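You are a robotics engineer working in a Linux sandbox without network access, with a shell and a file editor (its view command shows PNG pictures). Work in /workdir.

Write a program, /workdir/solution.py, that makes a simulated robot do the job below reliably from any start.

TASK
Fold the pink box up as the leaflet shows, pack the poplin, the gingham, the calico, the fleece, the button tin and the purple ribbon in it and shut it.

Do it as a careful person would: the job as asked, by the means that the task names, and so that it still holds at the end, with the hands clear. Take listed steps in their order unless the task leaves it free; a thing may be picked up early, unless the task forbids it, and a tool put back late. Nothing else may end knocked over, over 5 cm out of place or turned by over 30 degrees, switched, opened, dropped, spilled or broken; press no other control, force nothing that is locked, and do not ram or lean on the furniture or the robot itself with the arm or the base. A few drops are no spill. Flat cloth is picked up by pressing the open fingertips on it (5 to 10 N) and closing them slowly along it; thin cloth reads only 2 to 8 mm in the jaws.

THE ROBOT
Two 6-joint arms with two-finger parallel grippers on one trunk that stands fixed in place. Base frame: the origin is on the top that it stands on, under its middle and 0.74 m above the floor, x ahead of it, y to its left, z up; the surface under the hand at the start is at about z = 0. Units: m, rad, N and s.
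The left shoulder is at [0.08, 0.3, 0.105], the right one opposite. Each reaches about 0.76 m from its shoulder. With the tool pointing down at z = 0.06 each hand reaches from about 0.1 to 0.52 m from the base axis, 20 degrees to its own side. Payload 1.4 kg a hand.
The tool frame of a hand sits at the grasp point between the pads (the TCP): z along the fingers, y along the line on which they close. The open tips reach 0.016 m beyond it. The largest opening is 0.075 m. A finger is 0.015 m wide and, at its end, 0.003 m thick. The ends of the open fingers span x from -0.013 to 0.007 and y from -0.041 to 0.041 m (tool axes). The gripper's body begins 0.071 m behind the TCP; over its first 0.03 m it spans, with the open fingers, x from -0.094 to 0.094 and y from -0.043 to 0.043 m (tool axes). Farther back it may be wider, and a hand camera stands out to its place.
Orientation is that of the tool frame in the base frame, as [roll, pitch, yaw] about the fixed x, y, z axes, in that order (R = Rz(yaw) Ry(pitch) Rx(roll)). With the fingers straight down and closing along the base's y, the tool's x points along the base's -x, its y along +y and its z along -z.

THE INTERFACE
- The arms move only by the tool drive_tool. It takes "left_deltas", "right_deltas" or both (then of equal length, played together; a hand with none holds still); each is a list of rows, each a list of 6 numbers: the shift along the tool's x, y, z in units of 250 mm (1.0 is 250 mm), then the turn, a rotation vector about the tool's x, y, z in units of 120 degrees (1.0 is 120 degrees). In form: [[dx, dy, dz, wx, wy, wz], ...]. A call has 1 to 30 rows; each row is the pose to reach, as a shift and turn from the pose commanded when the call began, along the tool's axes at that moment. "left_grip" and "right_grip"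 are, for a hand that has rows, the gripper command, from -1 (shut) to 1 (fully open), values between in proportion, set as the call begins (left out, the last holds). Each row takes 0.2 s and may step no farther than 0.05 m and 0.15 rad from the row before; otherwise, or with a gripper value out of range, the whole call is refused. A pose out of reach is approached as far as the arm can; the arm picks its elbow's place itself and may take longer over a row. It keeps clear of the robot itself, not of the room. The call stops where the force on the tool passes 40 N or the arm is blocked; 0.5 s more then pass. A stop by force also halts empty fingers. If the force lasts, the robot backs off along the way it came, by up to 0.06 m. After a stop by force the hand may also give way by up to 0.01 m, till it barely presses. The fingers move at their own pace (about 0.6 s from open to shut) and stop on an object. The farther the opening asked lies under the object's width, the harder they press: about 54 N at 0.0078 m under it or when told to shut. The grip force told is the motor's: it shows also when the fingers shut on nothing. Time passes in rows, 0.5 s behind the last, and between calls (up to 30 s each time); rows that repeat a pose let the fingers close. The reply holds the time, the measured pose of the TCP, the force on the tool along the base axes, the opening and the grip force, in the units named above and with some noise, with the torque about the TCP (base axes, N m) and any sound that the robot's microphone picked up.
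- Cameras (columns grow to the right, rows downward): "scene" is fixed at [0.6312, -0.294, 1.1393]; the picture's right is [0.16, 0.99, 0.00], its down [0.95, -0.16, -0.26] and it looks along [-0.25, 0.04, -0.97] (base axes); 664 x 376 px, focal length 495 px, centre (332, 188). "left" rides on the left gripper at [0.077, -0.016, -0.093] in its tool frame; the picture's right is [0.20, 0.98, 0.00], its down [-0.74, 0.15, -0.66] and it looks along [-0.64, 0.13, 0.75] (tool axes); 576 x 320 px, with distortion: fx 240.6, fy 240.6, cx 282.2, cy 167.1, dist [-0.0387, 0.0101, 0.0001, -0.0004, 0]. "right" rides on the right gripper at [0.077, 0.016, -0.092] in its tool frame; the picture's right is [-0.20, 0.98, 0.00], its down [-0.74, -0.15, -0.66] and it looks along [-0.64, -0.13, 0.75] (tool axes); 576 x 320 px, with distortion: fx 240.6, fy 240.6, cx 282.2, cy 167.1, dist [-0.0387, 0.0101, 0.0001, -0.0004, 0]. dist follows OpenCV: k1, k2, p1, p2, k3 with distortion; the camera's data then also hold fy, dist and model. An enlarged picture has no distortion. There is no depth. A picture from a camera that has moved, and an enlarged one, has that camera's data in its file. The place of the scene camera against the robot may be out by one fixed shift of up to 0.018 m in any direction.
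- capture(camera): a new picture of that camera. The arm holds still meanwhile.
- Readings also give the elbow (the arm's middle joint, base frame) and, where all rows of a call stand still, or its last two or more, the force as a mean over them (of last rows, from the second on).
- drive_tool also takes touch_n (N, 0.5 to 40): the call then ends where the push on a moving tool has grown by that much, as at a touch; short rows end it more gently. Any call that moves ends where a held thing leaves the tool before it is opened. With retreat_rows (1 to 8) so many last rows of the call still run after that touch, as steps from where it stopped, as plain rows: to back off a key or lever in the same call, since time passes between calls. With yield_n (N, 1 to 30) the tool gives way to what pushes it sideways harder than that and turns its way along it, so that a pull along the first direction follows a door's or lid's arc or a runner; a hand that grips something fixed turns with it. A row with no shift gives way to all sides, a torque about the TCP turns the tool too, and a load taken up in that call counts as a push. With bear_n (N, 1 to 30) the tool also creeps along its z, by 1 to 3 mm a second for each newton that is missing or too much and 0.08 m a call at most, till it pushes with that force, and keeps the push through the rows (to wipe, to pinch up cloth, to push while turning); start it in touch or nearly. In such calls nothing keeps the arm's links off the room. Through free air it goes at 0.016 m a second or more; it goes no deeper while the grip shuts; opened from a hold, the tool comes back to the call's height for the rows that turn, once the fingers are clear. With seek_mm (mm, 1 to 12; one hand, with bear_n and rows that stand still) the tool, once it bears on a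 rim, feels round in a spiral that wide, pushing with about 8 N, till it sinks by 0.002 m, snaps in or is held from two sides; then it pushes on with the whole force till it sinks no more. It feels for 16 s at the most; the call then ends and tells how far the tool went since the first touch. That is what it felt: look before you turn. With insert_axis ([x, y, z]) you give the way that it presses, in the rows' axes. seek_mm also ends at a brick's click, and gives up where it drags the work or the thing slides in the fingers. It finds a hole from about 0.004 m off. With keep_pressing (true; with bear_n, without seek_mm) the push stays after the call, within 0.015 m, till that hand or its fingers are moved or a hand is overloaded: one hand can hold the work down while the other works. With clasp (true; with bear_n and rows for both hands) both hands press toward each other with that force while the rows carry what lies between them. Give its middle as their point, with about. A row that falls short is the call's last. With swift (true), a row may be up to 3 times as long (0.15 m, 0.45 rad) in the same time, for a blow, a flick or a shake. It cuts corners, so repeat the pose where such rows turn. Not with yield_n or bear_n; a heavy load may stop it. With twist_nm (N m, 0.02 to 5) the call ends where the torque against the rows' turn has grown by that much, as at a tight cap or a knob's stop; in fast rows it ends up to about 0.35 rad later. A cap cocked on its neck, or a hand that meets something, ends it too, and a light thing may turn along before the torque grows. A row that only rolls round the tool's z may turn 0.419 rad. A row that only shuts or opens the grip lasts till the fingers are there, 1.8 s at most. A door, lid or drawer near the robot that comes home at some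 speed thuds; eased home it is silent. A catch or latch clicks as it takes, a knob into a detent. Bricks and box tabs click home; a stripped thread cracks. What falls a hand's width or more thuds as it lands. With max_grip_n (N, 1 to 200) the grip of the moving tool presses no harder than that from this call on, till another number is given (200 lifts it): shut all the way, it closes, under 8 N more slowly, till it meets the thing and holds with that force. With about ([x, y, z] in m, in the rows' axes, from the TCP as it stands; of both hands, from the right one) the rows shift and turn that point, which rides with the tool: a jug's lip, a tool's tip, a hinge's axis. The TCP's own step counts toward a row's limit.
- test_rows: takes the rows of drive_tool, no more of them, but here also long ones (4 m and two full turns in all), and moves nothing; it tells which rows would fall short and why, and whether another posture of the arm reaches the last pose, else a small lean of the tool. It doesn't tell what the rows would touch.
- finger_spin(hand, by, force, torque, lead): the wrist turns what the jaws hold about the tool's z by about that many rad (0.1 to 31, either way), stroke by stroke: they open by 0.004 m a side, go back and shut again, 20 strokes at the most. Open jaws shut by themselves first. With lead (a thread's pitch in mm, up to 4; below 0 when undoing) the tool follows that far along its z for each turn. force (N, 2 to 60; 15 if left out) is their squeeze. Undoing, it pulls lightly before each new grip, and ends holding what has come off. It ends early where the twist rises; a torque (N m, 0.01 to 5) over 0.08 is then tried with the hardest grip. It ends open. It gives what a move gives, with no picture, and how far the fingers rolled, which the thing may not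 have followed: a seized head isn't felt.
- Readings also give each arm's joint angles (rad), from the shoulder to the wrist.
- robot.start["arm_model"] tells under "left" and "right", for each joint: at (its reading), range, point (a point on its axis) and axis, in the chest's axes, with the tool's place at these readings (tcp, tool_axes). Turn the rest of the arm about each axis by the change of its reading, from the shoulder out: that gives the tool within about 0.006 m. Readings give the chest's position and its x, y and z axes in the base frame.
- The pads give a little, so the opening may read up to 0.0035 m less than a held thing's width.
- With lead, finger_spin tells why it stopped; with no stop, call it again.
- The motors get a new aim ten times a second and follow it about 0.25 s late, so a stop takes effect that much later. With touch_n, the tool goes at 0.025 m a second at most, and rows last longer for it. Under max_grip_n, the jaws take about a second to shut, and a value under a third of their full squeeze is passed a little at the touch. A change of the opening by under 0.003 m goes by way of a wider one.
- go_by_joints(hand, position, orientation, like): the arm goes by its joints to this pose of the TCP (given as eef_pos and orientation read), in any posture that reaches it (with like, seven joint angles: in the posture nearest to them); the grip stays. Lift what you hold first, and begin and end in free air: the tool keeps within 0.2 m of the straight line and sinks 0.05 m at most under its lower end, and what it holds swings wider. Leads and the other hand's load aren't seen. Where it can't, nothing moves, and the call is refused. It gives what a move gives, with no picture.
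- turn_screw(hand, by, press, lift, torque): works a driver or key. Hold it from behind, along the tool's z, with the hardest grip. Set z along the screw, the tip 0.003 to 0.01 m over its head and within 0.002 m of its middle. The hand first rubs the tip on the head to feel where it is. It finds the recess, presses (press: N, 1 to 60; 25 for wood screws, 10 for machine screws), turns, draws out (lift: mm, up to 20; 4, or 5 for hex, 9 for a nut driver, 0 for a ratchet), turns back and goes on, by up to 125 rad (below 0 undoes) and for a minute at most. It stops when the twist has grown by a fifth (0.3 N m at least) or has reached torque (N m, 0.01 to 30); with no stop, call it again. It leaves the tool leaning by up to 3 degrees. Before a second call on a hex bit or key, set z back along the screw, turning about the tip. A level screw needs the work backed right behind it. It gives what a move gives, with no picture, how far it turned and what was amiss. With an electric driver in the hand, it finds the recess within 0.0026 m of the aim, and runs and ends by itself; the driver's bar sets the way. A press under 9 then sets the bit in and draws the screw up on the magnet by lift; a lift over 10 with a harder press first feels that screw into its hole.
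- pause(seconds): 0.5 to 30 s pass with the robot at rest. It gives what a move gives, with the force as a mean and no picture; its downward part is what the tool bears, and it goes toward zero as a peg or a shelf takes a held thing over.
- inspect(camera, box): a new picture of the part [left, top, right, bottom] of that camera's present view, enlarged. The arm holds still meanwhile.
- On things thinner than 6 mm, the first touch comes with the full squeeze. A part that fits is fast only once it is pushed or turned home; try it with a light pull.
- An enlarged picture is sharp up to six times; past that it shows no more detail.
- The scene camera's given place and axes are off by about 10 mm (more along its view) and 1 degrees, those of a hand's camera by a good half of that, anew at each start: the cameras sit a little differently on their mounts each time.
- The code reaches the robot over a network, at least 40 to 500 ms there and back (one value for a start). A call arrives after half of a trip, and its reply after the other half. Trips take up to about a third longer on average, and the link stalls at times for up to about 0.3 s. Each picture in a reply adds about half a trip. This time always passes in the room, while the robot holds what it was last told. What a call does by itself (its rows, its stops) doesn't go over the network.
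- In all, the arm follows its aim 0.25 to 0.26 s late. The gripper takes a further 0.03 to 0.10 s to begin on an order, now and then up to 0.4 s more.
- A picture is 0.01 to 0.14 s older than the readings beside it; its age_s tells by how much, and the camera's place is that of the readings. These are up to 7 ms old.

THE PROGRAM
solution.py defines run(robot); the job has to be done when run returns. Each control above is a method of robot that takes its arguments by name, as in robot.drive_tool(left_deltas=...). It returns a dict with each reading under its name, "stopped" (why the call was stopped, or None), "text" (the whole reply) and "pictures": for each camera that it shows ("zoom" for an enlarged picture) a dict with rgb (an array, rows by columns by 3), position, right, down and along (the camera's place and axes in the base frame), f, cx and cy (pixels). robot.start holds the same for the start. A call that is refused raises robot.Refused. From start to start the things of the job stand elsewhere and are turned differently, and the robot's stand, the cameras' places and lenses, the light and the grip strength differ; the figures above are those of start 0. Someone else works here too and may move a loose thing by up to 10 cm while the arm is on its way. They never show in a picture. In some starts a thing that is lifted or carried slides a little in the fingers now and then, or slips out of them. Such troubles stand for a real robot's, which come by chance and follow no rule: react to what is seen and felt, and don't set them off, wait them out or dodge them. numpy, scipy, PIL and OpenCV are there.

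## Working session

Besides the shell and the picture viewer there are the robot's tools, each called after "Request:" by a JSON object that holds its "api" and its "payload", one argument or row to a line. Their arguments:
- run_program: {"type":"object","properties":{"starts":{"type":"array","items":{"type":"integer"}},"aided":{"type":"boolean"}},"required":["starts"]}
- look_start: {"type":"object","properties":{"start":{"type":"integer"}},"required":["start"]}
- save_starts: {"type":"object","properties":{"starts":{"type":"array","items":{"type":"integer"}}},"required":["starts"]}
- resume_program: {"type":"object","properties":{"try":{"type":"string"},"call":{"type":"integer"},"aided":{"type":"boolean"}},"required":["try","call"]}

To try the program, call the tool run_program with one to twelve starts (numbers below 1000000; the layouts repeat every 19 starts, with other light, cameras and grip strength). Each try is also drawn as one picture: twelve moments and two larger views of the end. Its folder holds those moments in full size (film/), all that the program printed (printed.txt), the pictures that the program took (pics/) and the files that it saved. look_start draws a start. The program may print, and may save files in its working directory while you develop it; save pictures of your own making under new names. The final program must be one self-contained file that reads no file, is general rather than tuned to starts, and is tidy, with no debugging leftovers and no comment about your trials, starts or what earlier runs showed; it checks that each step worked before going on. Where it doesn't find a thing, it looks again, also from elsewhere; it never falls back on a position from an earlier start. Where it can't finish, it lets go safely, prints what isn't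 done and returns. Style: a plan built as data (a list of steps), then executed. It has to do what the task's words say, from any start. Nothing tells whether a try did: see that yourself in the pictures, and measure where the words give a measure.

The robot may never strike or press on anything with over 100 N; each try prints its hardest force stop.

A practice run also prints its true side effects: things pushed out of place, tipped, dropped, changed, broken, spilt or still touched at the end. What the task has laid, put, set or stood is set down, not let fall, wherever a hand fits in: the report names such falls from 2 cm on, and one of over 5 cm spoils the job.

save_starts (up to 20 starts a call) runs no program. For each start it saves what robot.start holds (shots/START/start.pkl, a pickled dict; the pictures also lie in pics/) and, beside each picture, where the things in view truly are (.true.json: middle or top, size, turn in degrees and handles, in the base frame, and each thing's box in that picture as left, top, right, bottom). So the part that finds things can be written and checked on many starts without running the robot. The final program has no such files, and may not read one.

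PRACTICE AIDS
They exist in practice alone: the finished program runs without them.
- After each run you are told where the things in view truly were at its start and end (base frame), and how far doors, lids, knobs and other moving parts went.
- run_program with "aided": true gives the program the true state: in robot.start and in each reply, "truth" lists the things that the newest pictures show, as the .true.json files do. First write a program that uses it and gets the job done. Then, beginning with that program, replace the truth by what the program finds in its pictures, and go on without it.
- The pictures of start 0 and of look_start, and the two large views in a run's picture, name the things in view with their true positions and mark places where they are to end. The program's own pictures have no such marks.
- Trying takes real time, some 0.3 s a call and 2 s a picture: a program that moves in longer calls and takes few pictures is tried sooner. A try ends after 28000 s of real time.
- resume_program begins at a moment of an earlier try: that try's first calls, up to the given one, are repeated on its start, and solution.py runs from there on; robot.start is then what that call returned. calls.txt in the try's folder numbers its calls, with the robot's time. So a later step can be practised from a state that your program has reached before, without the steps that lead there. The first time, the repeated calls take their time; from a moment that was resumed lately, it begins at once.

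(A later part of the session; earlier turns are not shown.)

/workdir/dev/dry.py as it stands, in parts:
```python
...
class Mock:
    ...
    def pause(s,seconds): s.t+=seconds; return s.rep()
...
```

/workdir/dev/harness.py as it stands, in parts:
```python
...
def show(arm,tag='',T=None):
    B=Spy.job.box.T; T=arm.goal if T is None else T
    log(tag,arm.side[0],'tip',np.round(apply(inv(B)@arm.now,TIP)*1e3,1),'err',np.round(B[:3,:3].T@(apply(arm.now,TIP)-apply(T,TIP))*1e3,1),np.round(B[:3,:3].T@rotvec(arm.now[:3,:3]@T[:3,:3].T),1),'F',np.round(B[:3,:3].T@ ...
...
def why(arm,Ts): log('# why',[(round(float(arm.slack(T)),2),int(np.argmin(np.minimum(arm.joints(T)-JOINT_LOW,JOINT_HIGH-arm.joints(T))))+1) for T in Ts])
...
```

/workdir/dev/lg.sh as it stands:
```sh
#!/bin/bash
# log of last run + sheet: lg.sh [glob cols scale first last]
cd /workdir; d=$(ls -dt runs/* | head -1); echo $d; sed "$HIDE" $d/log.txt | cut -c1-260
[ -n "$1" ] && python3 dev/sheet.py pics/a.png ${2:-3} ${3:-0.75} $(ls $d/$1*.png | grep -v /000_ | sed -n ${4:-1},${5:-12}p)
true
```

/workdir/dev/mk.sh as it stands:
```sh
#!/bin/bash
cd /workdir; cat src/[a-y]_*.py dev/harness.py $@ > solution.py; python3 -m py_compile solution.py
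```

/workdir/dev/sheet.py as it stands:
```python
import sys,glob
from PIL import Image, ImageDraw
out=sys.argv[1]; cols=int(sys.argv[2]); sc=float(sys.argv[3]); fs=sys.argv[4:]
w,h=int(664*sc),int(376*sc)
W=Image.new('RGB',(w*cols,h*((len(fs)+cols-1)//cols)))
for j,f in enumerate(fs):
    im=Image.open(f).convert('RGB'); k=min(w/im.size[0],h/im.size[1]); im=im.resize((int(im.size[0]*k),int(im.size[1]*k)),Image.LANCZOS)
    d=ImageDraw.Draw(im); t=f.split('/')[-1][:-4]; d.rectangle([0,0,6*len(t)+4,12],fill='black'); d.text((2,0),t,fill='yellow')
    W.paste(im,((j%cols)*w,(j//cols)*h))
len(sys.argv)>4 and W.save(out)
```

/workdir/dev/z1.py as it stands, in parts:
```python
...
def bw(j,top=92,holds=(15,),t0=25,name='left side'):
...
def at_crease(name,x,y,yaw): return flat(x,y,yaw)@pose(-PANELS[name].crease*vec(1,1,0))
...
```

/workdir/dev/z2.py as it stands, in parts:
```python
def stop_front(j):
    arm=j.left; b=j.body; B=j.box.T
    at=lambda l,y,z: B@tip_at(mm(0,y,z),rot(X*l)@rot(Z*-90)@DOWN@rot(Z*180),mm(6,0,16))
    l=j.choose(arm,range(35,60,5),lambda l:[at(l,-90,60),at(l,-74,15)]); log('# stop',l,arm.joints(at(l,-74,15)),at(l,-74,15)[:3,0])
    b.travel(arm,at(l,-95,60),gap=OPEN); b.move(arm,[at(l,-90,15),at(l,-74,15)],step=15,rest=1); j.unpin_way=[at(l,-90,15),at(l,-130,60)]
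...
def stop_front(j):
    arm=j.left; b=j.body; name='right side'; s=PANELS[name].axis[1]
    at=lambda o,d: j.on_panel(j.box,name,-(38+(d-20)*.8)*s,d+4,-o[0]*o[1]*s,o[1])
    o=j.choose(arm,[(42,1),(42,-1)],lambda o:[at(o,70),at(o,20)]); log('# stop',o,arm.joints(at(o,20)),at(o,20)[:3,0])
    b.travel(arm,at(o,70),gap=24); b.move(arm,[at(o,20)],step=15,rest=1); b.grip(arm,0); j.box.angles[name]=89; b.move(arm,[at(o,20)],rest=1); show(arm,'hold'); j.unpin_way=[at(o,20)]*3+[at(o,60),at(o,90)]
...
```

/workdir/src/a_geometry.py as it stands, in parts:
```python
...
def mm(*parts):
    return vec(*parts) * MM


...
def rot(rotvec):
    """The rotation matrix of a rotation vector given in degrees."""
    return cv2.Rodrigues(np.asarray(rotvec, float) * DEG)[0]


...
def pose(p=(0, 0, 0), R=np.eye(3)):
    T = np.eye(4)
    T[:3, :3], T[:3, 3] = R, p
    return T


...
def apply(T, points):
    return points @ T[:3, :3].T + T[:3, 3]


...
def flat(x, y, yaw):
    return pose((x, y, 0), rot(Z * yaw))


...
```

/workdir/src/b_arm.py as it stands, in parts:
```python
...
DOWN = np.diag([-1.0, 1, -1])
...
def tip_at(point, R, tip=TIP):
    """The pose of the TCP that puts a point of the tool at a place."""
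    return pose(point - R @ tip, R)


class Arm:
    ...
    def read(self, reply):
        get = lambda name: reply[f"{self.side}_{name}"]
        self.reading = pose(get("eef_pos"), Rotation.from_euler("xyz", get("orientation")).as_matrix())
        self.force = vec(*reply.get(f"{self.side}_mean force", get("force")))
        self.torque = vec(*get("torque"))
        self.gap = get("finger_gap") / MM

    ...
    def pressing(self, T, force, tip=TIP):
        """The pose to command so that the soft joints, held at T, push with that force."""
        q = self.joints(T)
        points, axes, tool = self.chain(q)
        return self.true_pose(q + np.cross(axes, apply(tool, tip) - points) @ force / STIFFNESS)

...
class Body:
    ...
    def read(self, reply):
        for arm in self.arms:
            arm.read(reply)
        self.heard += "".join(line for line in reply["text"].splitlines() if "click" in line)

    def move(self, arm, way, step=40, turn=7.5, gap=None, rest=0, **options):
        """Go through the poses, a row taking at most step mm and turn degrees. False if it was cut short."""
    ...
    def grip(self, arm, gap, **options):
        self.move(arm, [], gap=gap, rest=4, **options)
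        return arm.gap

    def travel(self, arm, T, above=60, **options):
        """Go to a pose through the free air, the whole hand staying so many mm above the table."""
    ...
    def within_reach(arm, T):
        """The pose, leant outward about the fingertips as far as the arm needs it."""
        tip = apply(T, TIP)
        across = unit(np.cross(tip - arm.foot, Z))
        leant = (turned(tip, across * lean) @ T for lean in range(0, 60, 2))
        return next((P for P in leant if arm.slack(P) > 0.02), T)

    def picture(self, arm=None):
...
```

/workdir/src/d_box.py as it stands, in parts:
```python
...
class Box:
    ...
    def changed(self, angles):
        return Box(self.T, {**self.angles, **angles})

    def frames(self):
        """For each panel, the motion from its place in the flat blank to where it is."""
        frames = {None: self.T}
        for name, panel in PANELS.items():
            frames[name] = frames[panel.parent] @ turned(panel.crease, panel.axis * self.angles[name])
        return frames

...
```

View /workdir/pics/a.png

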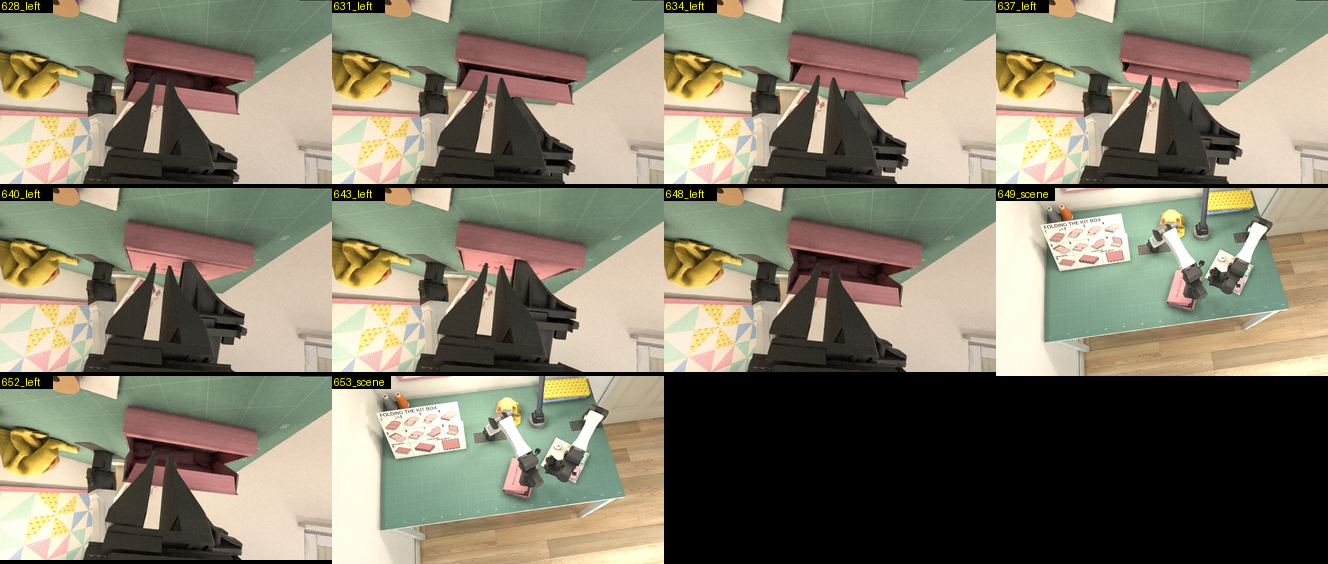

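```bash
cd /workdir && cat > dev/z3.py <<'E'
def shut(j):
    arm=j.right; b=j.body; a0=j.box.angles['back wall']; X0=-20
    def ps(phi,g,off=0,du=0,f=0,fr=0,fy=0):
        F=j.box.changed({'back wall':min(phi,90),'lid':max(0,phi-90)}).frames()['lid']
        R=j.box.T[:3,:3]@rot(-X*np.interp(phi,(92,130),(48,10)))@rot(Z*180)@DOWN
        tool=mm(0,-g/2,16)
        return arm.pressing(tip_at(apply(F,mm(X0,233+du,-off)),R,tool),F[:3,2]*f-F[:3,1]*fr-j.box.T[:3,1]*fy,tool)
    b.travel(arm,b.within_reach(arm,pose(Z*.1)@ps(a0,0,-140,-108)),gap=70,above=70); b.move(arm,[b.within_reach(arm,T) for T in (ps(a0,70,-40,27),ps(a0,70,12,27),ps(a0,70,12,15))],step=20)
    stop_front(j)
    b.move(arm,[b.within_reach(arm,T) for T in [ps(a0,70,12,-10),ps(50,70,0,-10)]]+[ps(p,70,0,-10,1) for p in (60,75,90)],step=15,rest=1)
    for g in (55,42): b.move(arm,[ps(90,g,0,-10,1.3)],gap=g,rest=1)
    b.move(arm,[ps(100,40,0,0,1.3,-1)],rest=1); b.picture(j.left); show(arm,'up',ps(100,40))
    for g in (27,15,8): b.move(arm,[ps(104,g,0,4,.8)],gap=g,rest=1)
    b.move(arm,[ps(109,8,0,4,1,5)],step=4,rest=1); b.picture(arm); show(arm,'notch',ps(109,8,0,4))
    b.grip(j.left,12); G=j.left.goal
    L=lambda x,y,z: tip_at(apply(j.box.T,mm(x,y,z)),G[:3,:3])
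    b.move(j.left,[pose(j.box.T[:3,:3]@mm(x,y,z))@G for x,y,z in ((0,-8,24),(-50,-90,50))],step=15)
    for p,fr,fy in ((120,4,0),(132,2.5,.3),(142,1.5,.3),(155,.8,0),(164,.5,0),(168,.3,0),(171,.3,0),(175,.3,0),(180,0,0)):
        b.move(arm,[ps(p,8,0,4,1.4,fr,fy)],step=8,rest=1); b.picture(j.left); show(arm,p,ps(p,8,0,4))
        if p==164:
            b.move(j.left,[L(55,-80,50)],gap=0,step=15); b.move(j.left,[L(55,-60,50)],step=5,rest=1); b.picture(j.left); show(j.left,'push')
        if p==171: b.move(j.left,[L(55,-80,55),L(55,-125,70)],step=15)
        if arm.force[2]>9: return
    b.move(arm,[ps(180,8,0,4,7)],rest=2); b.picture(j.left); show(arm,'press',ps(180,8,0,4))
    b.move(arm,[ps(180,8,0,4,14)],rest=2); b.picture(j.left); show(arm,'press',ps(180,8,0,4))
    for k in range(2): b.read(b.robot.pause(seconds=15)); show(arm,'wait',ps(180,8,0,4))
E
dev/mk.sh dev/y[1-6].py dev/z[123].py && python3 dev/dry.py 043 490 | tail -2
```

```text
== done 40 <lambda> call 551 t 1047.3
== done 41 let call 561 t 1081.9
```

Request:
{"api": "resume_program", "payload": {
  "try": "043_start15",
  "call": 490,
  "aided": true
}}

```text
start 15: the program ran to its end; ended at 1058 s after 60 calls; force stops 0; side effects: kit box lid is still touched; picture: runs/048_start15/film.png
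truly, at the start (base frame, m): pink box middle [0.313, -0.298, 0.002], turned 84.0 degrees; poplin middle [0.279, 0.215, 0.016], turned -35.0 degrees; gingham middle [0.367, 0.146, 0.016], turned -40.0 degrees; calico middle [0.231, 0.153, 0.016], turned -41.0 degrees; fleece middle [0.32, 0.084, 0.016], turned -36.0 degrees; button tin middle [0.189, 0.087, 0.017], turned -38.0 degrees; purple ribbon middle [0.268, 0.026, 0.017], turned -38.0 degrees; pink box front wall middle [0.404, -0.308, 0.002], turned to -0.0 degrees (shut 90.0, open 0.0); pink box wall top middle [0.426, -0.311, 0.002], turned to -0.0 degrees (shut 90.0, open 0.0); pink box inner wall middle [0.448, -0.313, 0.002], turned to 0.0 degrees (shut 90.0, open 0.0); pink box right front ear middle [0.418, -0.188, 0.002], turned to 0.0 degrees (shut 90.0, open 0.0); pink box left front ear middle [0.391, -0.429, 0.002], turned to 0.0 degrees (shut 90.0, open 0.0); pink box right side middle [0.326, -0.178, 0.002], turned to 0.0 degrees (shut 90.0, open 0.0); pink box left side middle [0.299, -0.418, 0.002], turned to 0.0 degrees (shut 90.0, open 0.0); pink box back wall middle [0.222, -0.288, 0.002], turned to -0.0 degrees (shut 90.0, open 0.0); pink box right back ear middle [0.236, -0.168, 0.002], turned to 0.0 degrees (shut 90.0, open 0.0)
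truly, at the end (base frame, m): pink box middle [0.376, -0.126, 0.002], turned 165.0 degrees; poplin middle [0.279, 0.215, 0.016], turned -35.0 degrees; gingham middle [0.367, 0.146, 0.016], turned -40.0 degrees; calico middle [0.231, 0.153, 0.016], turned -41.0 degrees; button tin middle [0.189, 0.087, 0.017], turned -38.0 degrees; purple ribbon middle [0.268, 0.026, 0.017], turned -38.0 degrees; pink box lid flap middle [0.379, -0.114, 0.133], turned to 88.6 degrees (shut 90.0, open 0.0); pink box wall top middle [0.394, -0.06, 0.041], turned to 82.1 degrees (shut 90.0, open 0.0); pink box front wall middle [0.394, -0.056, 0.021], turned to 89.3 degrees (shut 90.0, open 0.0); pink box inner wall middle [0.393, -0.063, 0.022], turned to 96.8 degrees (shut 90.0, open 0.0); pink box lid middle [0.365, -0.166, 0.09], turned to 56.6 degrees (shut 90.0, open 0.0); pink box left lid wing middle [0.462, -0.178, 0.083], turned to 89.1 degrees (shut 90.0, open 0.0); pink box right side middle [0.277, -0.099, 0.021], turned to 88.6 degrees (shut 90.0, open 0.0); pink box right lid wing middle [0.274, -0.128, 0.083], turned to 88.3 degrees (shut 90.0, open 0.0); pink box back wall middle [0.356, -0.201, 0.02], turned to 72.5 degrees (shut 90.0, open 0.0); pink box left side middle [0.474, -0.152, 0.021], turned to 89.7 degrees (shut 90.0, open 0.0)
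truly, parts that move: pink box front wall turns from 90 (shut) to 0 (open) degrees: -0 at the start, -0 to 89.3 on the way, 89.3 at the end; pink box wall top turns from 90 (shut) to 0 (open) degrees: -0 at the start, -0 to 82.1 on the way, 82.1 at the end; pink box inner wall turns from 90 (shut) to 0 (open) degrees: 0 at the start, 0 to 97 on the way, 96.8 at the end; pink box right front ear turns from 90 (shut) to 0 (open) degrees: 0 at the start, 0 to 0 on the way, 0 at the end; pink box left front ear turns from 90 (shut) to 0 (open) degrees: 0 at the start, 0 to 89.5 on the way, 89.5 at the end; pink box right side turns from 90 (shut) to 0 (open) degrees: 0 at the start, 0 to 90.8 on the way, 88.6 at the end; pink box left side turns from 90 (shut) to 0 (open) degrees: 0 at the start, 0 to 89.8 on the way, 89.7 at the end; pink box back wall turns from 90 (shut) to 0 (open) degrees: -0 at the start, -0 to 90.7 on the way, 72.5 at the end
```

```bash
cd /workdir && HIDE='s/ \(FW\|WT\|IW\|.FE\)[0-9]\S*//g;/^#/d;/^ \[/d;s/ M \[[^]]*\]//' dev/lg.sh 'pics/*' 4 0.5 7 18
```

```text
runs/048_start15
resumed 043_start15/state_954.4_0.4556.pkl 954.4
hold l tip [101.8 -37.7  26.6] err [-0.1  0.3  1.2] [0.2 0.4 0.1] F [ 1.1  0.6 -0.1] gap 2.1 T[[0.351, -0.171, 0.002] 155.0 0] RS89 LW89 RW88 FL88
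up r tip [-21.4  35.8 177.4] err [-1.4 -0.7  3.2] [-1.2  0.1  0.2] F [ 0.3  1.1 -0.7] gap 42.6 T[[0.353, -0.17, 0.002] 156.0 0] RS89 LID10 LW89 RW88 FL88
notch r tip [-20.2  29.5 162.8] err [-0.2  1.1  0.3] [-0.2 -0.2 -0.8] F [0.2 0.  4.1] gap 7.4 T[[0.353, -0.169, 0.002] 156.0 0] RS89 RBE90 BW91 LID18 LW89 RW88 FL88
120 r tip [-20.3   5.4 151.9] err [-0.3 -0.4 -0.1] [-0.3 -0.3 -0.5] F [ 0.2 -0.1  3.2] gap 7.4 T[[0.353, -0.169, 0.002] 156.0 0] LS90 RS89 BW91 LID30 LW89 RW88 FL88
132 r tip [-20.  -16.2 136.3] err [-0.  -0.2  0.2] [-0.3 -0.4 -0. ] F [0.9 0.5 1.4] gap 7.4 T[[0.353, -0.169, 0.002] 156.0 0] LS90 RS89 BW91 LID42 LW89 RW88 FL88
142 r tip [-20.1 -30.2 121.8] err [-0.2  1.   1.7] [-0.3 -0.3  0.1] F [-0.5 -0.   2.3] gap 7.4 T[[0.353, -0.169, 0.002] 156.0 0] LS90 RS89 BW91 LID50 LW89 RW88 FL88
155 r tip [-20.2 -44.4  98.7] err [-0.2  2.1  2.9] [-0.3 -0.2 -0.2] F [0.2 0.1 1.6] gap 7.1 T[[0.353, -0.169, 0.002] 156.0 0] LS90 LBE90 BW91 LID63 LW89 RW88 FL88
164 r tip [-19.8 -52.5  79.7] err [0.2 1.2 2.5] [-0.  -0.4 -0.2] F [-0.4  0.5  1.4] gap 7.1 T[[0.353, -0.169, 0.002] 156.0 0] LS90 RS89 BW91 LID72 LW89 RW88 FL88
push l tip [ 55.8 -64.   50.6] err [ 0.8 -4.   0.6] [-0.4 -0.2  0.3] F [ 0.1 -0.8  0.1] gap 0.0 T[[0.355, -0.172, 0.002] 158.0 0] LS90 RS89 BW91 LID72 LW89 RW88 FL89
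168 r tip [-20.5 -53.9  72.4] err [-0.5  2.   3.7] [ 0.1 -0.2 -0.2] F [-1.   0.2  4. ] gap 7.1 T[[0.355, -0.172, 0.002] 158.0 0] LS90 RS89 BW91 LID75 LW89 RW88 FL89
171 r tip [-20.4 -54.1  72. ] err [-0.4  3.1  9.8] [ 0.1 -0.2 -0.2] F [-2.1  0.2  7.7] gap 7.1 T[[0.355, -0.172, 0.002] 158.0 0] LS90 RS89 BW91 LID75 LW89 RW88 FL89
175 r tip [-20.2 -54.1  71.5] err [-0.2  4.3 18. ] [-0.5  0.3 -0.2] F [-1.9  1.3 11.3] gap 7.1 T[[0.355, -0.172, 0.002] 158.0 0] LS90 RS89 BW91 LID75 LW89 RW88 FL89
== done 40 <lambda> call 540 t 1018.8
free T[[0.376, -0.126, 0.002] 165.0 0] LS90 RS89 BW72 LID57 LW89 RW88 FL89
30 s T[[0.376, -0.126, 0.002] 165.0 0] LS90 RS89 BW72 LID57 LW89 RW88 FL89
== done 41 let call 550 t 1057.5
```

View /workdir/pics/a.png

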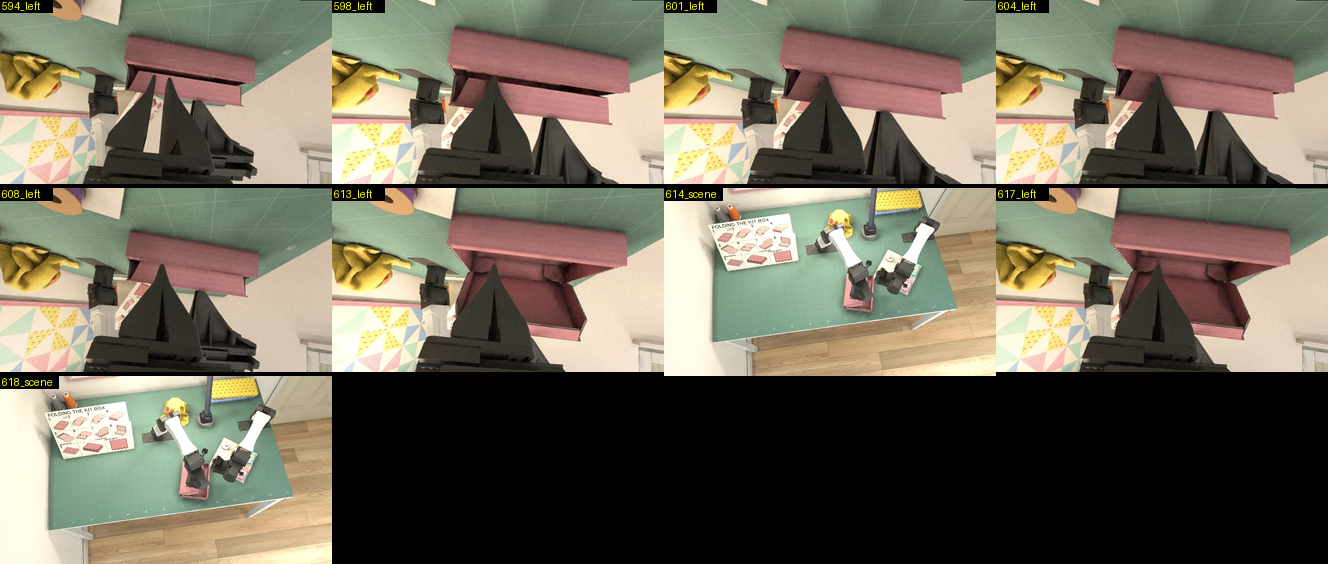

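```bash
cd /workdir && cat > dev/z3.py <<'E'
def shut(j):
    arm=j.right; b=j.body; a0=j.box.angles['back wall']; X0=0
    def ps(phi,g,off=0,du=-16,f=0,fr=0,fy=0):
        F=j.box.changed({'back wall':min(phi,90),'lid':max(0,phi-90)}).frames()['lid']
        R=j.box.T[:3,:3]@rot(-X*np.interp(phi,(103,166,169,173),(48,-15,-15,5)))@rot(Z*180)@DOWN
        tool=mm(0,-g/2,16)
        return arm.pressing(tip_at(apply(F,mm(X0,233+du,-off)),R,tool),F[:3,2]*f-F[:3,1]*fr-j.box.T[:3,1]*fy,tool)
    why(arm,[ps(p,27) for p in range(100,181,5)])
    b.travel(arm,b.within_reach(arm,pose(Z*.1)@ps(a0,0,-140,-108)),gap=70,above=70); b.move(arm,[b.within_reach(arm,T) for T in (ps(a0,70,-40,27),ps(a0,70,12,27),ps(a0,70,12,15))],step=20)
    stop_front(j)
    b.move(arm,[b.within_reach(arm,T) for T in [ps(a0,70,12),ps(50,70)]]+[ps(p,70,f=1) for p in (60,75,90)],step=15,rest=1)
    b.move(arm,[ps(105,70,f=1.3,fr=1)],rest=1); b.picture(j.left); show(arm,'up',ps(105,70))
    for g in (55,42,34,27): b.move(arm,[ps(105,g,f=1,fr=1)],gap=g,rest=1)
    b.move(arm,[ps(110,27,f=1,fr=3)],step=4,rest=1); b.picture(arm); show(arm,'notch',ps(110,27))
    b.grip(j.left,12); G=j.left.goal
    b.move(j.left,[pose(j.box.T[:3,:3]@mm(x,y,z))@G for x,y,z in ((0,-8,24),(-50,-90,50))],step=15)
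    for p,g,fr,fy in ((120,27,2.5,0),(132,27,1.5,.3),(142,27,1.2,.3),(155,27,.8,0),(164,27,.5,0),(169,27,.3,0),(173,33,.3,0),(180,33,0,0)):
        b.move(arm,[b.within_reach(arm,ps(p,g,f=1.4,fr=fr,fy=fy))],step=8,rest=1,gap=g); b.picture(j.left); show(arm,p,ps(p,g))
        if arm.force[2]>9: return
    for f in (7,14): b.move(arm,[ps(180,33,f=f)],rest=2); b.picture(j.left); show(arm,'press',ps(180,33))
    for k in range(2): b.read(b.robot.pause(seconds=15)); show(arm,'wait',ps(180,33))
E
dev/mk.sh dev/y[1-6].py dev/z[123].py && python3 dev/dry.py 043 490 | tail -4
```

```text
# why [(0.52, 4), (0.54, 4), (0.54, 4), (0.52, 4), (0.49, 4), (0.46, 4), (0.42, 4), (0.38, 4), (0.33, 4), (0.28, 4), (0.22, 4), (0.16, 4), (0.1, 4), (0.03, 4), (0.14, 4), (0.45, 4), (0.48, 4)]
# stop (42, 1) [-0.94  0.33  1.87  0.38  0.59  0.98] [ 0.37  0.65 -0.67]
== done 40 <lambda> call 542 t 1038.8
== done 41 let call 552 t 1073.4
```

Request:
{"api": "resume_program", "payload": {
  "try": "043_start15",
  "call": 490,
  "aided": true
}}

```text
start 15: the program ran to its end; ended at 1087 s after 62 calls; force stops 0; side effects: kit box lid is still touched; picture: runs/049_start15/film.png
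truly, at the start (base frame, m): pink box middle [0.313, -0.298, 0.002], turned 84.0 degrees; poplin middle [0.279, 0.215, 0.016], turned -35.0 degrees; gingham middle [0.367, 0.146, 0.016], turned -40.0 degrees; calico middle [0.231, 0.153, 0.016], turned -41.0 degrees; fleece middle [0.32, 0.084, 0.016], turned -36.0 degrees; button tin middle [0.189, 0.087, 0.017], turned -38.0 degrees; purple ribbon middle [0.268, 0.026, 0.017], turned -38.0 degrees; pink box front wall middle [0.404, -0.308, 0.002], turned to -0.0 degrees (shut 90.0, open 0.0); pink box wall top middle [0.426, -0.311, 0.002], turned to -0.0 degrees (shut 90.0, open 0.0); pink box inner wall middle [0.448, -0.313, 0.002], turned to 0.0 degrees (shut 90.0, open 0.0); pink box right front ear middle [0.418, -0.188, 0.002], turned to 0.0 degrees (shut 90.0, open 0.0); pink box left front ear middle [0.391, -0.429, 0.002], turned to 0.0 degrees (shut 90.0, open 0.0); pink box right side middle [0.326, -0.178, 0.002], turned to 0.0 degrees (shut 90.0, open 0.0); pink box left side middle [0.299, -0.418, 0.002], turned to 0.0 degrees (shut 90.0, open 0.0); pink box back wall middle [0.222, -0.288, 0.002], turned to -0.0 degrees (shut 90.0, open 0.0); pink box right back ear middle [0.236, -0.168, 0.002], turned to 0.0 degrees (shut 90.0, open 0.0)
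truly, at the end (base frame, m): pink box middle [0.361, -0.153, 0.002], turned 156.0 degrees; poplin middle [0.279, 0.215, 0.016], turned -35.0 degrees; gingham middle [0.367, 0.146, 0.016], turned -40.0 degrees; calico middle [0.231, 0.153, 0.016], turned -41.0 degrees; button tin middle [0.189, 0.087, 0.017], turned -38.0 degrees; purple ribbon middle [0.268, 0.026, 0.017], turned -38.0 degrees; pink box lid flap middle [0.377, -0.117, 0.104], turned to 88.7 degrees (shut 90.0, open 0.0); pink box lid middle [0.351, -0.175, 0.078], turned to 65.9 degrees (shut 90.0, open 0.0); pink box wall top middle [0.389, -0.09, 0.041], turned to 82.1 degrees (shut 90.0, open 0.0); pink box front wall middle [0.39, -0.087, 0.021], turned to 89.3 degrees (shut 90.0, open 0.0); pink box inner wall middle [0.387, -0.094, 0.022], turned to 96.8 degrees (shut 90.0, open 0.0); pink box right lid wing middle [0.266, -0.126, 0.068], turned to 88.3 degrees (shut 90.0, open 0.0); pink box left lid wing middle [0.444, -0.205, 0.068], turned to 89.1 degrees (shut 90.0, open 0.0); pink box right side middle [0.268, -0.112, 0.021], turned to 89.3 degrees (shut 90.0, open 0.0); pink box back wall middle [0.331, -0.222, 0.021], turned to 79.2 degrees (shut 90.0, open 0.0); pink box left side middle [0.454, -0.194, 0.021], turned to 89.7 degrees (shut 90.0, open 0.0)
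truly, parts that move: pink box front wall turns from 90 (shut) to 0 (open) degrees: -0 at the start, -0 to 89.3 on the way, 89.3 at the end; pink box wall top turns from 90 (shut) to 0 (open) degrees: -0 at the start, -0 to 82.1 on the way, 82.1 at the end; pink box inner wall turns from 90 (shut) to 0 (open) degrees: 0 at the start, 0 to 97 on the way, 96.8 at the end; pink box right front ear turns from 90 (shut) to 0 (open) degrees: 0 at the start, 0 to 0 on the way, 0 at the end; pink box left front ear turns from 90 (shut) to 0 (open) degrees: 0 at the start, 0 to 89.5 on the way, 89.5 at the end; pink box right side turns from 90 (shut) to 0 (open) degrees: 0 at the start, 0 to 90.8 on the way, 89.3 at the end; pink box left side turns from 90 (shut) to 0 (open) degrees: 0 at the start, 0 to 89.8 on the way, 89.7 at the end; pink box back wall turns from 90 (shut) to 0 (open) degrees: -0 at the start, -0 to 90.7 on the way, 79.2 at the end
```

```bash
cd /workdir && HIDE='s/ \(FW\|WT\|IW\|.FE\)[0-9]\S*//g;/^#/d;/^ \[/d;s/ M \[[^]]*\]//' dev/lg.sh 'pics/*' 4 0.5 1 16
```

```text
runs/049_start15
resumed 043_start15/state_954.4_0.4556.pkl 954.4
hold l tip [102.6 -37.5  25.7] err [0.7 0.5 0.2] [ 0.   0.1 -0.2] F [ 3.4 -0.6 -0.3] gap 2.1 T[[0.351, -0.171, 0.004] 155.0 1] RS90 LW89 RW88 FL88
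up r tip [ -2.3  24.3 166.6] err [-2.3  3.1 -2.2] [ 0.2  0.1 -0.6] F [-0.6  1.7  0.7] gap 70.4 T[[0.351, -0.17, 0.003] 156.0 1] RS90 LID14 LW89 RW88 FL88
notch r tip [ -1.   26.5 150.8] err [-1.1  0.2  1. ] [-0.6  0.1 -0.5] F [0.1 0.7 3. ] gap 27.6 T[[0.353, -0.168, 0.002] 156.0 0] RS89 RBE90 BW91 LID19 LW89 RW88 FL100
120 r tip [ -0.9   7.5 140.9] err [-0.9 -0.5  0.6] [-0.7  0.5 -0.5] F [0.2 0.8 2.1] gap 27.6 T[[0.353, -0.168, 0.002] 156.0 0] RS89 RBE90 BW91 LID29 LW89 RW88 FL100
132 r tip [ -0.9 -13.1 125.5] err [-0.9 -1.7  0.6] [-0.7 -0.1 -0.1] F [0.2 0.9 1. ] gap 27.6 T[[0.353, -0.168, 0.002] 156.0 0] LS90 RS89 BW91 LID42 LW89 RW88 FL100
142 r tip [ -0.7 -26.3 110. ] err [-0.8 -1.5  0.8] [-0.9 -0.   0. ] F [0.2 0.5 1.1] gap 27.6 T[[0.353, -0.168, 0.002] 156.0 0] LS90 RS89 BW91 LID51 LW89 RW88 FL99
155 r tip [ -1.1 -38.8  86.8] err [-1.1 -0.9  1.1] [-0.8 -0.2  0.1] F [0.4 0.6 0.8] gap 27.6 T[[0.353, -0.168, 0.002] 156.0 0] LS90 RS89 BW91 LID64 LW89 RW88 FL98
164 r tip [ -0.2 -44.8  69.3] err [-0.2 -1.1  1.2] [-1.  -0.   0.1] F [-0.   0.5  0.6] gap 27.6 T[[0.353, -0.168, 0.002] 156.0 0] LS90 RS89 BW91 LID73 LW89 RW88 FL96
169 r tip [ -0.1 -46.2  61.9] err [-0.2 -0.4  3.3] [-0.9 -0.   0.2] F [0.2 1.3 1.1] gap 27.6 T[[0.352, -0.169, 0.002] 156.0 0] LS90 RS89 BW90 LID77 LW89 RW88 FL95
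173 r tip [ -1.1 -49.5  55.6] err [-1.1  1.  -0.6] [ 0.6  0.2 -0.2] F [-1.  -1.1  1.3] gap 32.4 T[[0.352, -0.17, 0.002] 156.0 0] LS90 RS89 BW90 LID83 LW89 RW88 FL95
180 r tip [ -0.9 -50.7  44.4] err [-0.9  0.8  1.3] [ 0.4  0.1 -0.1] F [0.1 0.1 1.4] gap 32.4 T[[0.352, -0.17, 0.002] 156.0 0] LS90 RS89 BW90 LID89 LW89 RW88 FL91
press r tip [ -1.9 -49.7  39.6] err [-1.9  1.8 -3.6] [ 0.5  0.2 -0.2] F [ 0.1 -0.3  5.1] gap 32.4 T[[0.352, -0.17, 0.002] 156.0 0] LS90 RS89 BW90 LID91 LW89 RW88 FL89
press r tip [ -1.5 -49.7  38.4] err [-1.5  1.8 -4.8] [ 0.5 -0.  -0.2] F [ 0.3  0.8 11.1] gap 32.4 T[[0.352, -0.17, 0.002] 156.0 0] LS90 RS89 BW90 LID91 LW89 RW88 FL89
wait r tip [ -1.5 -49.8  38.4] err [-1.5  1.7 -4.8] [ 0.5 -0.  -0.2] F [ 0.3  0.5 11.2] gap 32.7 T[[0.352, -0.17, 0.002] 156.0 0] LS90 RS89 BW90 LID91 LW89 RW88 FL89
wait r tip [ -1.4 -49.9  38.3] err [-1.4  1.6 -4.8] [ 0.4 -0.  -0.2] F [ 0.2  0.5 11.1] gap 32.7 T[[0.352, -0.17, 0.002] 156.0 0] LS90 RS89 BW90 LID91 LW89 RW88 FL89
== done 40 <lambda> call 542 t 1047.9
free T[[0.361, -0.153, 0.002] 156.0 0] LS90 RS89 RBE89 BW79 LID66 LW89 RW88 FL89
30 s T[[0.361, -0.153, 0.002] 156.0 0] LS90 RS89 RBE89 BW79 LID66 LW89 RW88 FL89
== done 41 let call 552 t 1086.5
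```

View /workdir/pics/a.png

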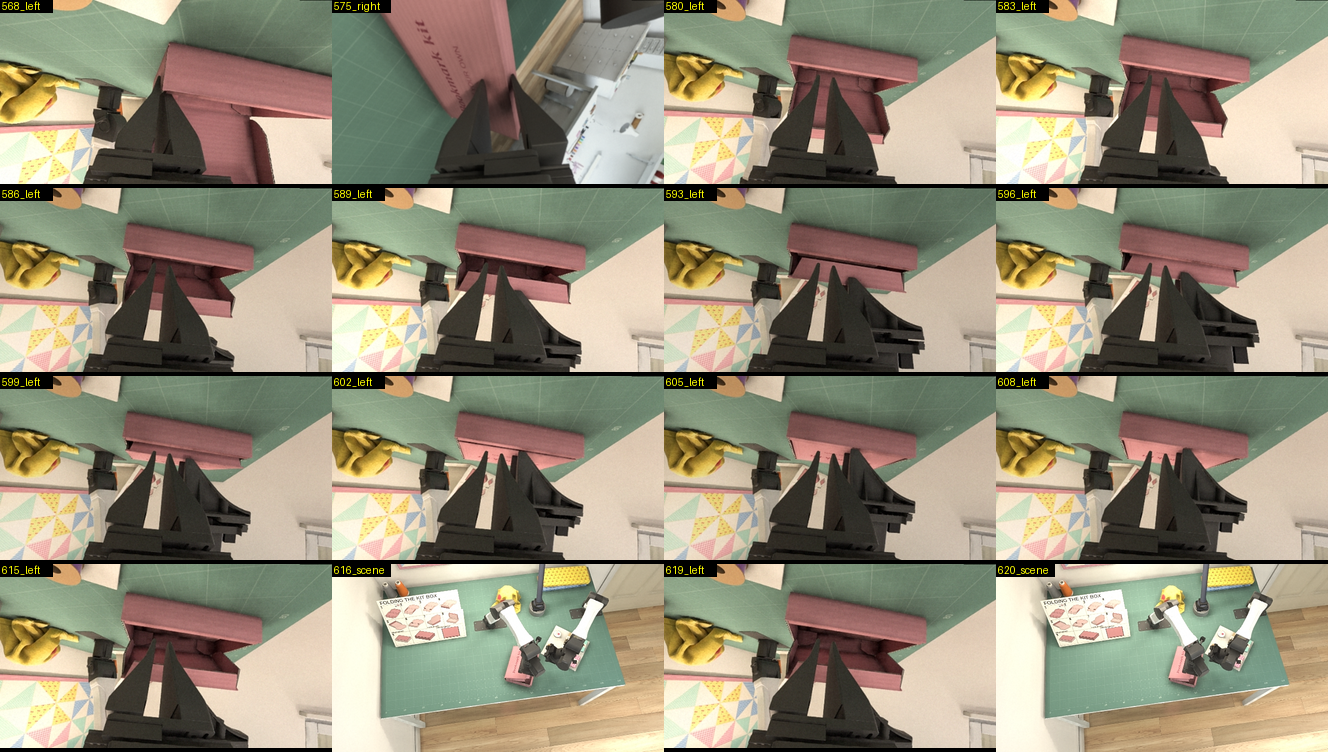

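```bash
cd /workdir && ls pics/ && ls runs/00[1-4]*/pics | grep -i zoom | head -20; cat dev/z1.py
```

```text
a.png
b.png
leaf.png
sheet0.png
sheet12.png
sheet18.png
sheet6.png
001_zoom.json
001_zoom.png
002_zoom.json
002_zoom.png
003_zoom.json
003_zoom.png
004_zoom.json
004_zoom.png
005_zoom.json
005_zoom.png
006_zoom.json
006_zoom.png
006_zoom.json
006_zoom.png
007_zoom.json
007_zoom.png
008_zoom.json
008_zoom.png
009_zoom.json
009_zoom.png
def tipped(box,name,p):
    P=PANELS[name]; return Box(box.T@turned(P.crease,-P.axis*p),box.angles)
def bw(j,top=92,holds=(15,),t0=25,name='left side'):
    arm=j.right; b=j.body; s=PANELS[name].axis[1]
    def ps(f,p,d=15): return j.on_panel(tipped(j.box,'back wall',p),name,20*s,d,-t0*f*s,f)
    ways=lambda o:([ps(o,0,55),ps(o,0)],[arm.pressing(ps(o,p),-Z*2*min(1,p/20)) for p in np.linspace(0,top,14)],[ps(o,p) for p in np.linspace(top,0,14)],[ps(o,0,55)])
    o=j.choose(arm,(1,-1),lambda o:sum(ways(o),[]),.1); w=ways(o); log('# bw',o)
    b.travel(arm,w[0][0],gap=30,above=45); b.move(arm,w[0],step=20)
    for h in holds:
        b.grip(arm,0); show(arm,'shut')
        b.move(arm,w[1],step=25,turn=6,rest=1); j.body.picture(); show(arm,'tipped',ps(o,top))
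        for k in range(0,h,30): b.robot.pause(seconds=min(30,h-k))
        show(arm,'held',ps(o,top))
        b.move(arm,w[2],step=25,rest=1); b.grip(arm,30); seen(j,None,'after %d'%h)
    b.move(arm,w[3]); j.box.angles['back wall']=top*.5; view(j)
def at_crease(name,x,y,yaw): return flat(x,y,yaw)@pose(-PANELS[name].crease*vec(1,1,0))
def over(j,name,W,top=150,hold=15,d=19,L=31.5):
    arm=j.right; b=j.body; A=j.box.T; an=j.box.angles; a0=an[name]; p=an['back wall']; h=max(a0,30-p if name=='flap' else 30)
    def ways(o):
        ps=lambda t,q,a,d: j.on_panel(tipped(Box(between(A@pose(PANELS[name].crease),W@pose(PANELS[name].crease),t)@pose(-PANELS[name].crease),{**an,name:a}),'back wall',p*q),name,0,d,*o)
        d0=d-L*(1-np.cos((h-a0)*DEG))
        return [ps(0,0,h,55),ps(0,0,h,d0)],[ps(0,0,h,d),ps(0,.3,55,d),ps(.3,.7,70,d),ps(.6,1,85,d),ps(1,1,105,d)]+[arm.pressing(ps(1,1,a,d),-Z) for a in np.linspace(115,top,5)],[ps(1,1,a,d) for a in np.linspace(top,110,5)]+[ps(1,0,90,d)],[ps(1,0,90,55)]
    o=j.choose(arm,[(l*f2,f) for l in (0,5,10) for f2 in (1,-1) for f in (1,-1)],lambda o:sum(ways(o),[]),.08); w=ways(o); log('# over',o)
    b.travel(arm,w[0][0],gap=42,above=45); b.move(arm,w[0],step=15,rest=1); seen(j,arm,'in'); b.grip(arm,0); seen(j,arm); show(arm,'shut')
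    b.move(arm,w[1],step=25,turn=6,rest=1); b.picture(); show(arm,'over'); seen(j,arm); b.robot.pause(seconds=hold)
    b.move(arm,w[2],rest=1); b.grip(arm,24); b.move(arm,w[3]); j.box=Box(W,{**an,name:88}); view(j,15)
PLAN=[None]*22+[(carry,'left side',0,[flat(.36,-.34,155)]),(ear,'right back ear',150,88),(ear,'left back ear',150,88),(bw,36,(1,),10),
 (carry,'left side',0,[at_crease('flap',.26,-.5,128)]),(over,'flap',at_crease('flap',.28,-.5,152))]
def fix(j): j.box.angles.update({'left side':92,'right side':91})
PLAN=[None]*28+[(fix,),(carry,'left side',0,[at_crease('left wing',.27,-.36,68)]),(over,'left wing',at_crease('left wing',.29,-.36,103)),(fix,),
(carry,'left side',0,[at_crease("right wing",.27,-.32,114)]),(over,'right wing',at_crease('right wing',.29,-.29,72))]
```

View /workdir/pics/leaf.png

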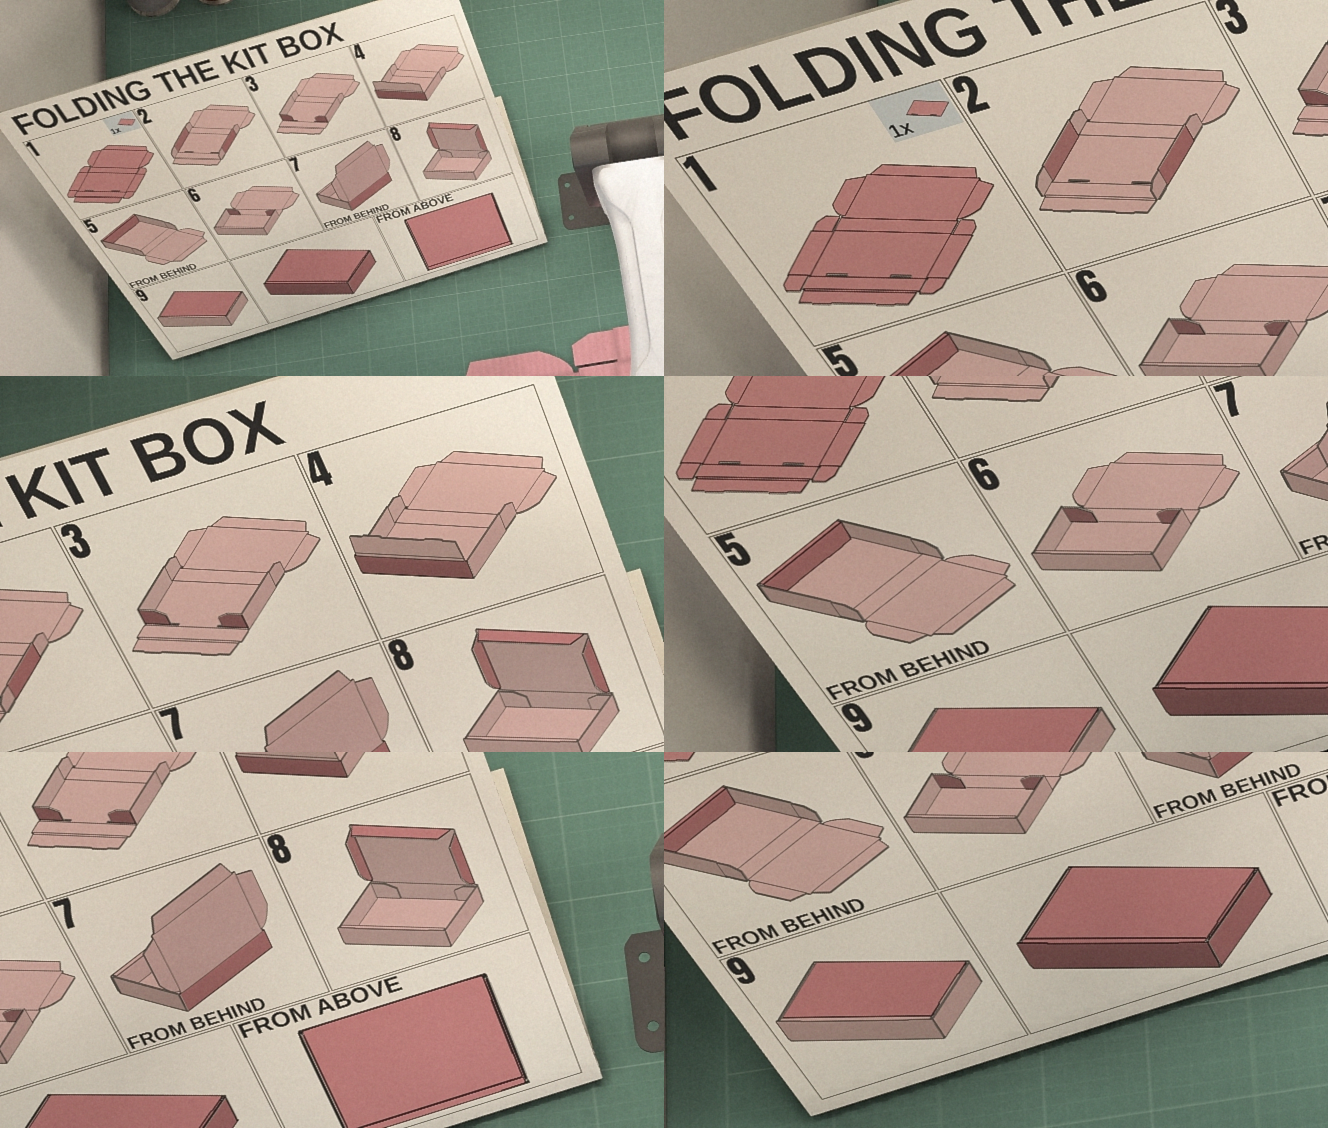

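```bash
cd /workdir && cat > dev/z4.py <<'E'
def ease(j): j.box.angles.update({'left side':86,'right side':86})
PLAN=[None]*25+[(lambda j:(ease(j),bw(j,36,(1,),10)),),(ease,),(carry,'left side',0,[at_crease('flap',.26,-.5,128)]),(over,'flap',at_crease('flap',.28,-.5,152),108,3),
(ease,),(carry,'left side',0,[at_crease('left wing',.27,-.36,68)]),(over,'left wing',at_crease('left wing',.29,-.36,103)),(ease,),
(carry,'left side',0,[at_crease("right wing",.27,-.32,114)]),(over,'right wing',at_crease('right wing',.29,-.29,72)),
(ease,),(carry,'left side',0,[flat(.36,-.31,130)]),(ease,),(bw,76,(10,),15),(ease,),(carry,'left side',-20,[flat(.35,-.17,155)])]
E
sed -i 's/np.linspace(115,top,5)/np.linspace(min(115,top),top,5)/; s/np.linspace(top,110,5)\]+\[ps(1,0,90,d)\],\[ps(1,0,90,55)\]/np.linspace(top,.7*top+5,5)]+[ps(1,0,.7*top-15,d)],[ps(1,0,.7*top-15,55)]/; s/{\*\*an,name:88}/{**an,name:.7*top-16}/' dev/z1.py
dev/mk.sh dev/y[1-6].py dev/z[1234].py && python3 dev/dry.py 035 340 | grep -v fit | tail -8
```

```text
== done 27 carry call 367 t 721.2
# over (10, 1)
== done 28 over call 387 t 746.9
== done 29 ease call 388 t 747.4
# carry (10, 1)
== done 30 carry call 399 t 764.1
Trace choose:raise Failed(f"the work is out of the {arm.side} arm's reach") < over:o=j.choose(arm,[(l*f2,f) for l in (0,5,10) for f2 in (1,-1) for f in ( 
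 Failed: the work is out of the right arm's reach
```

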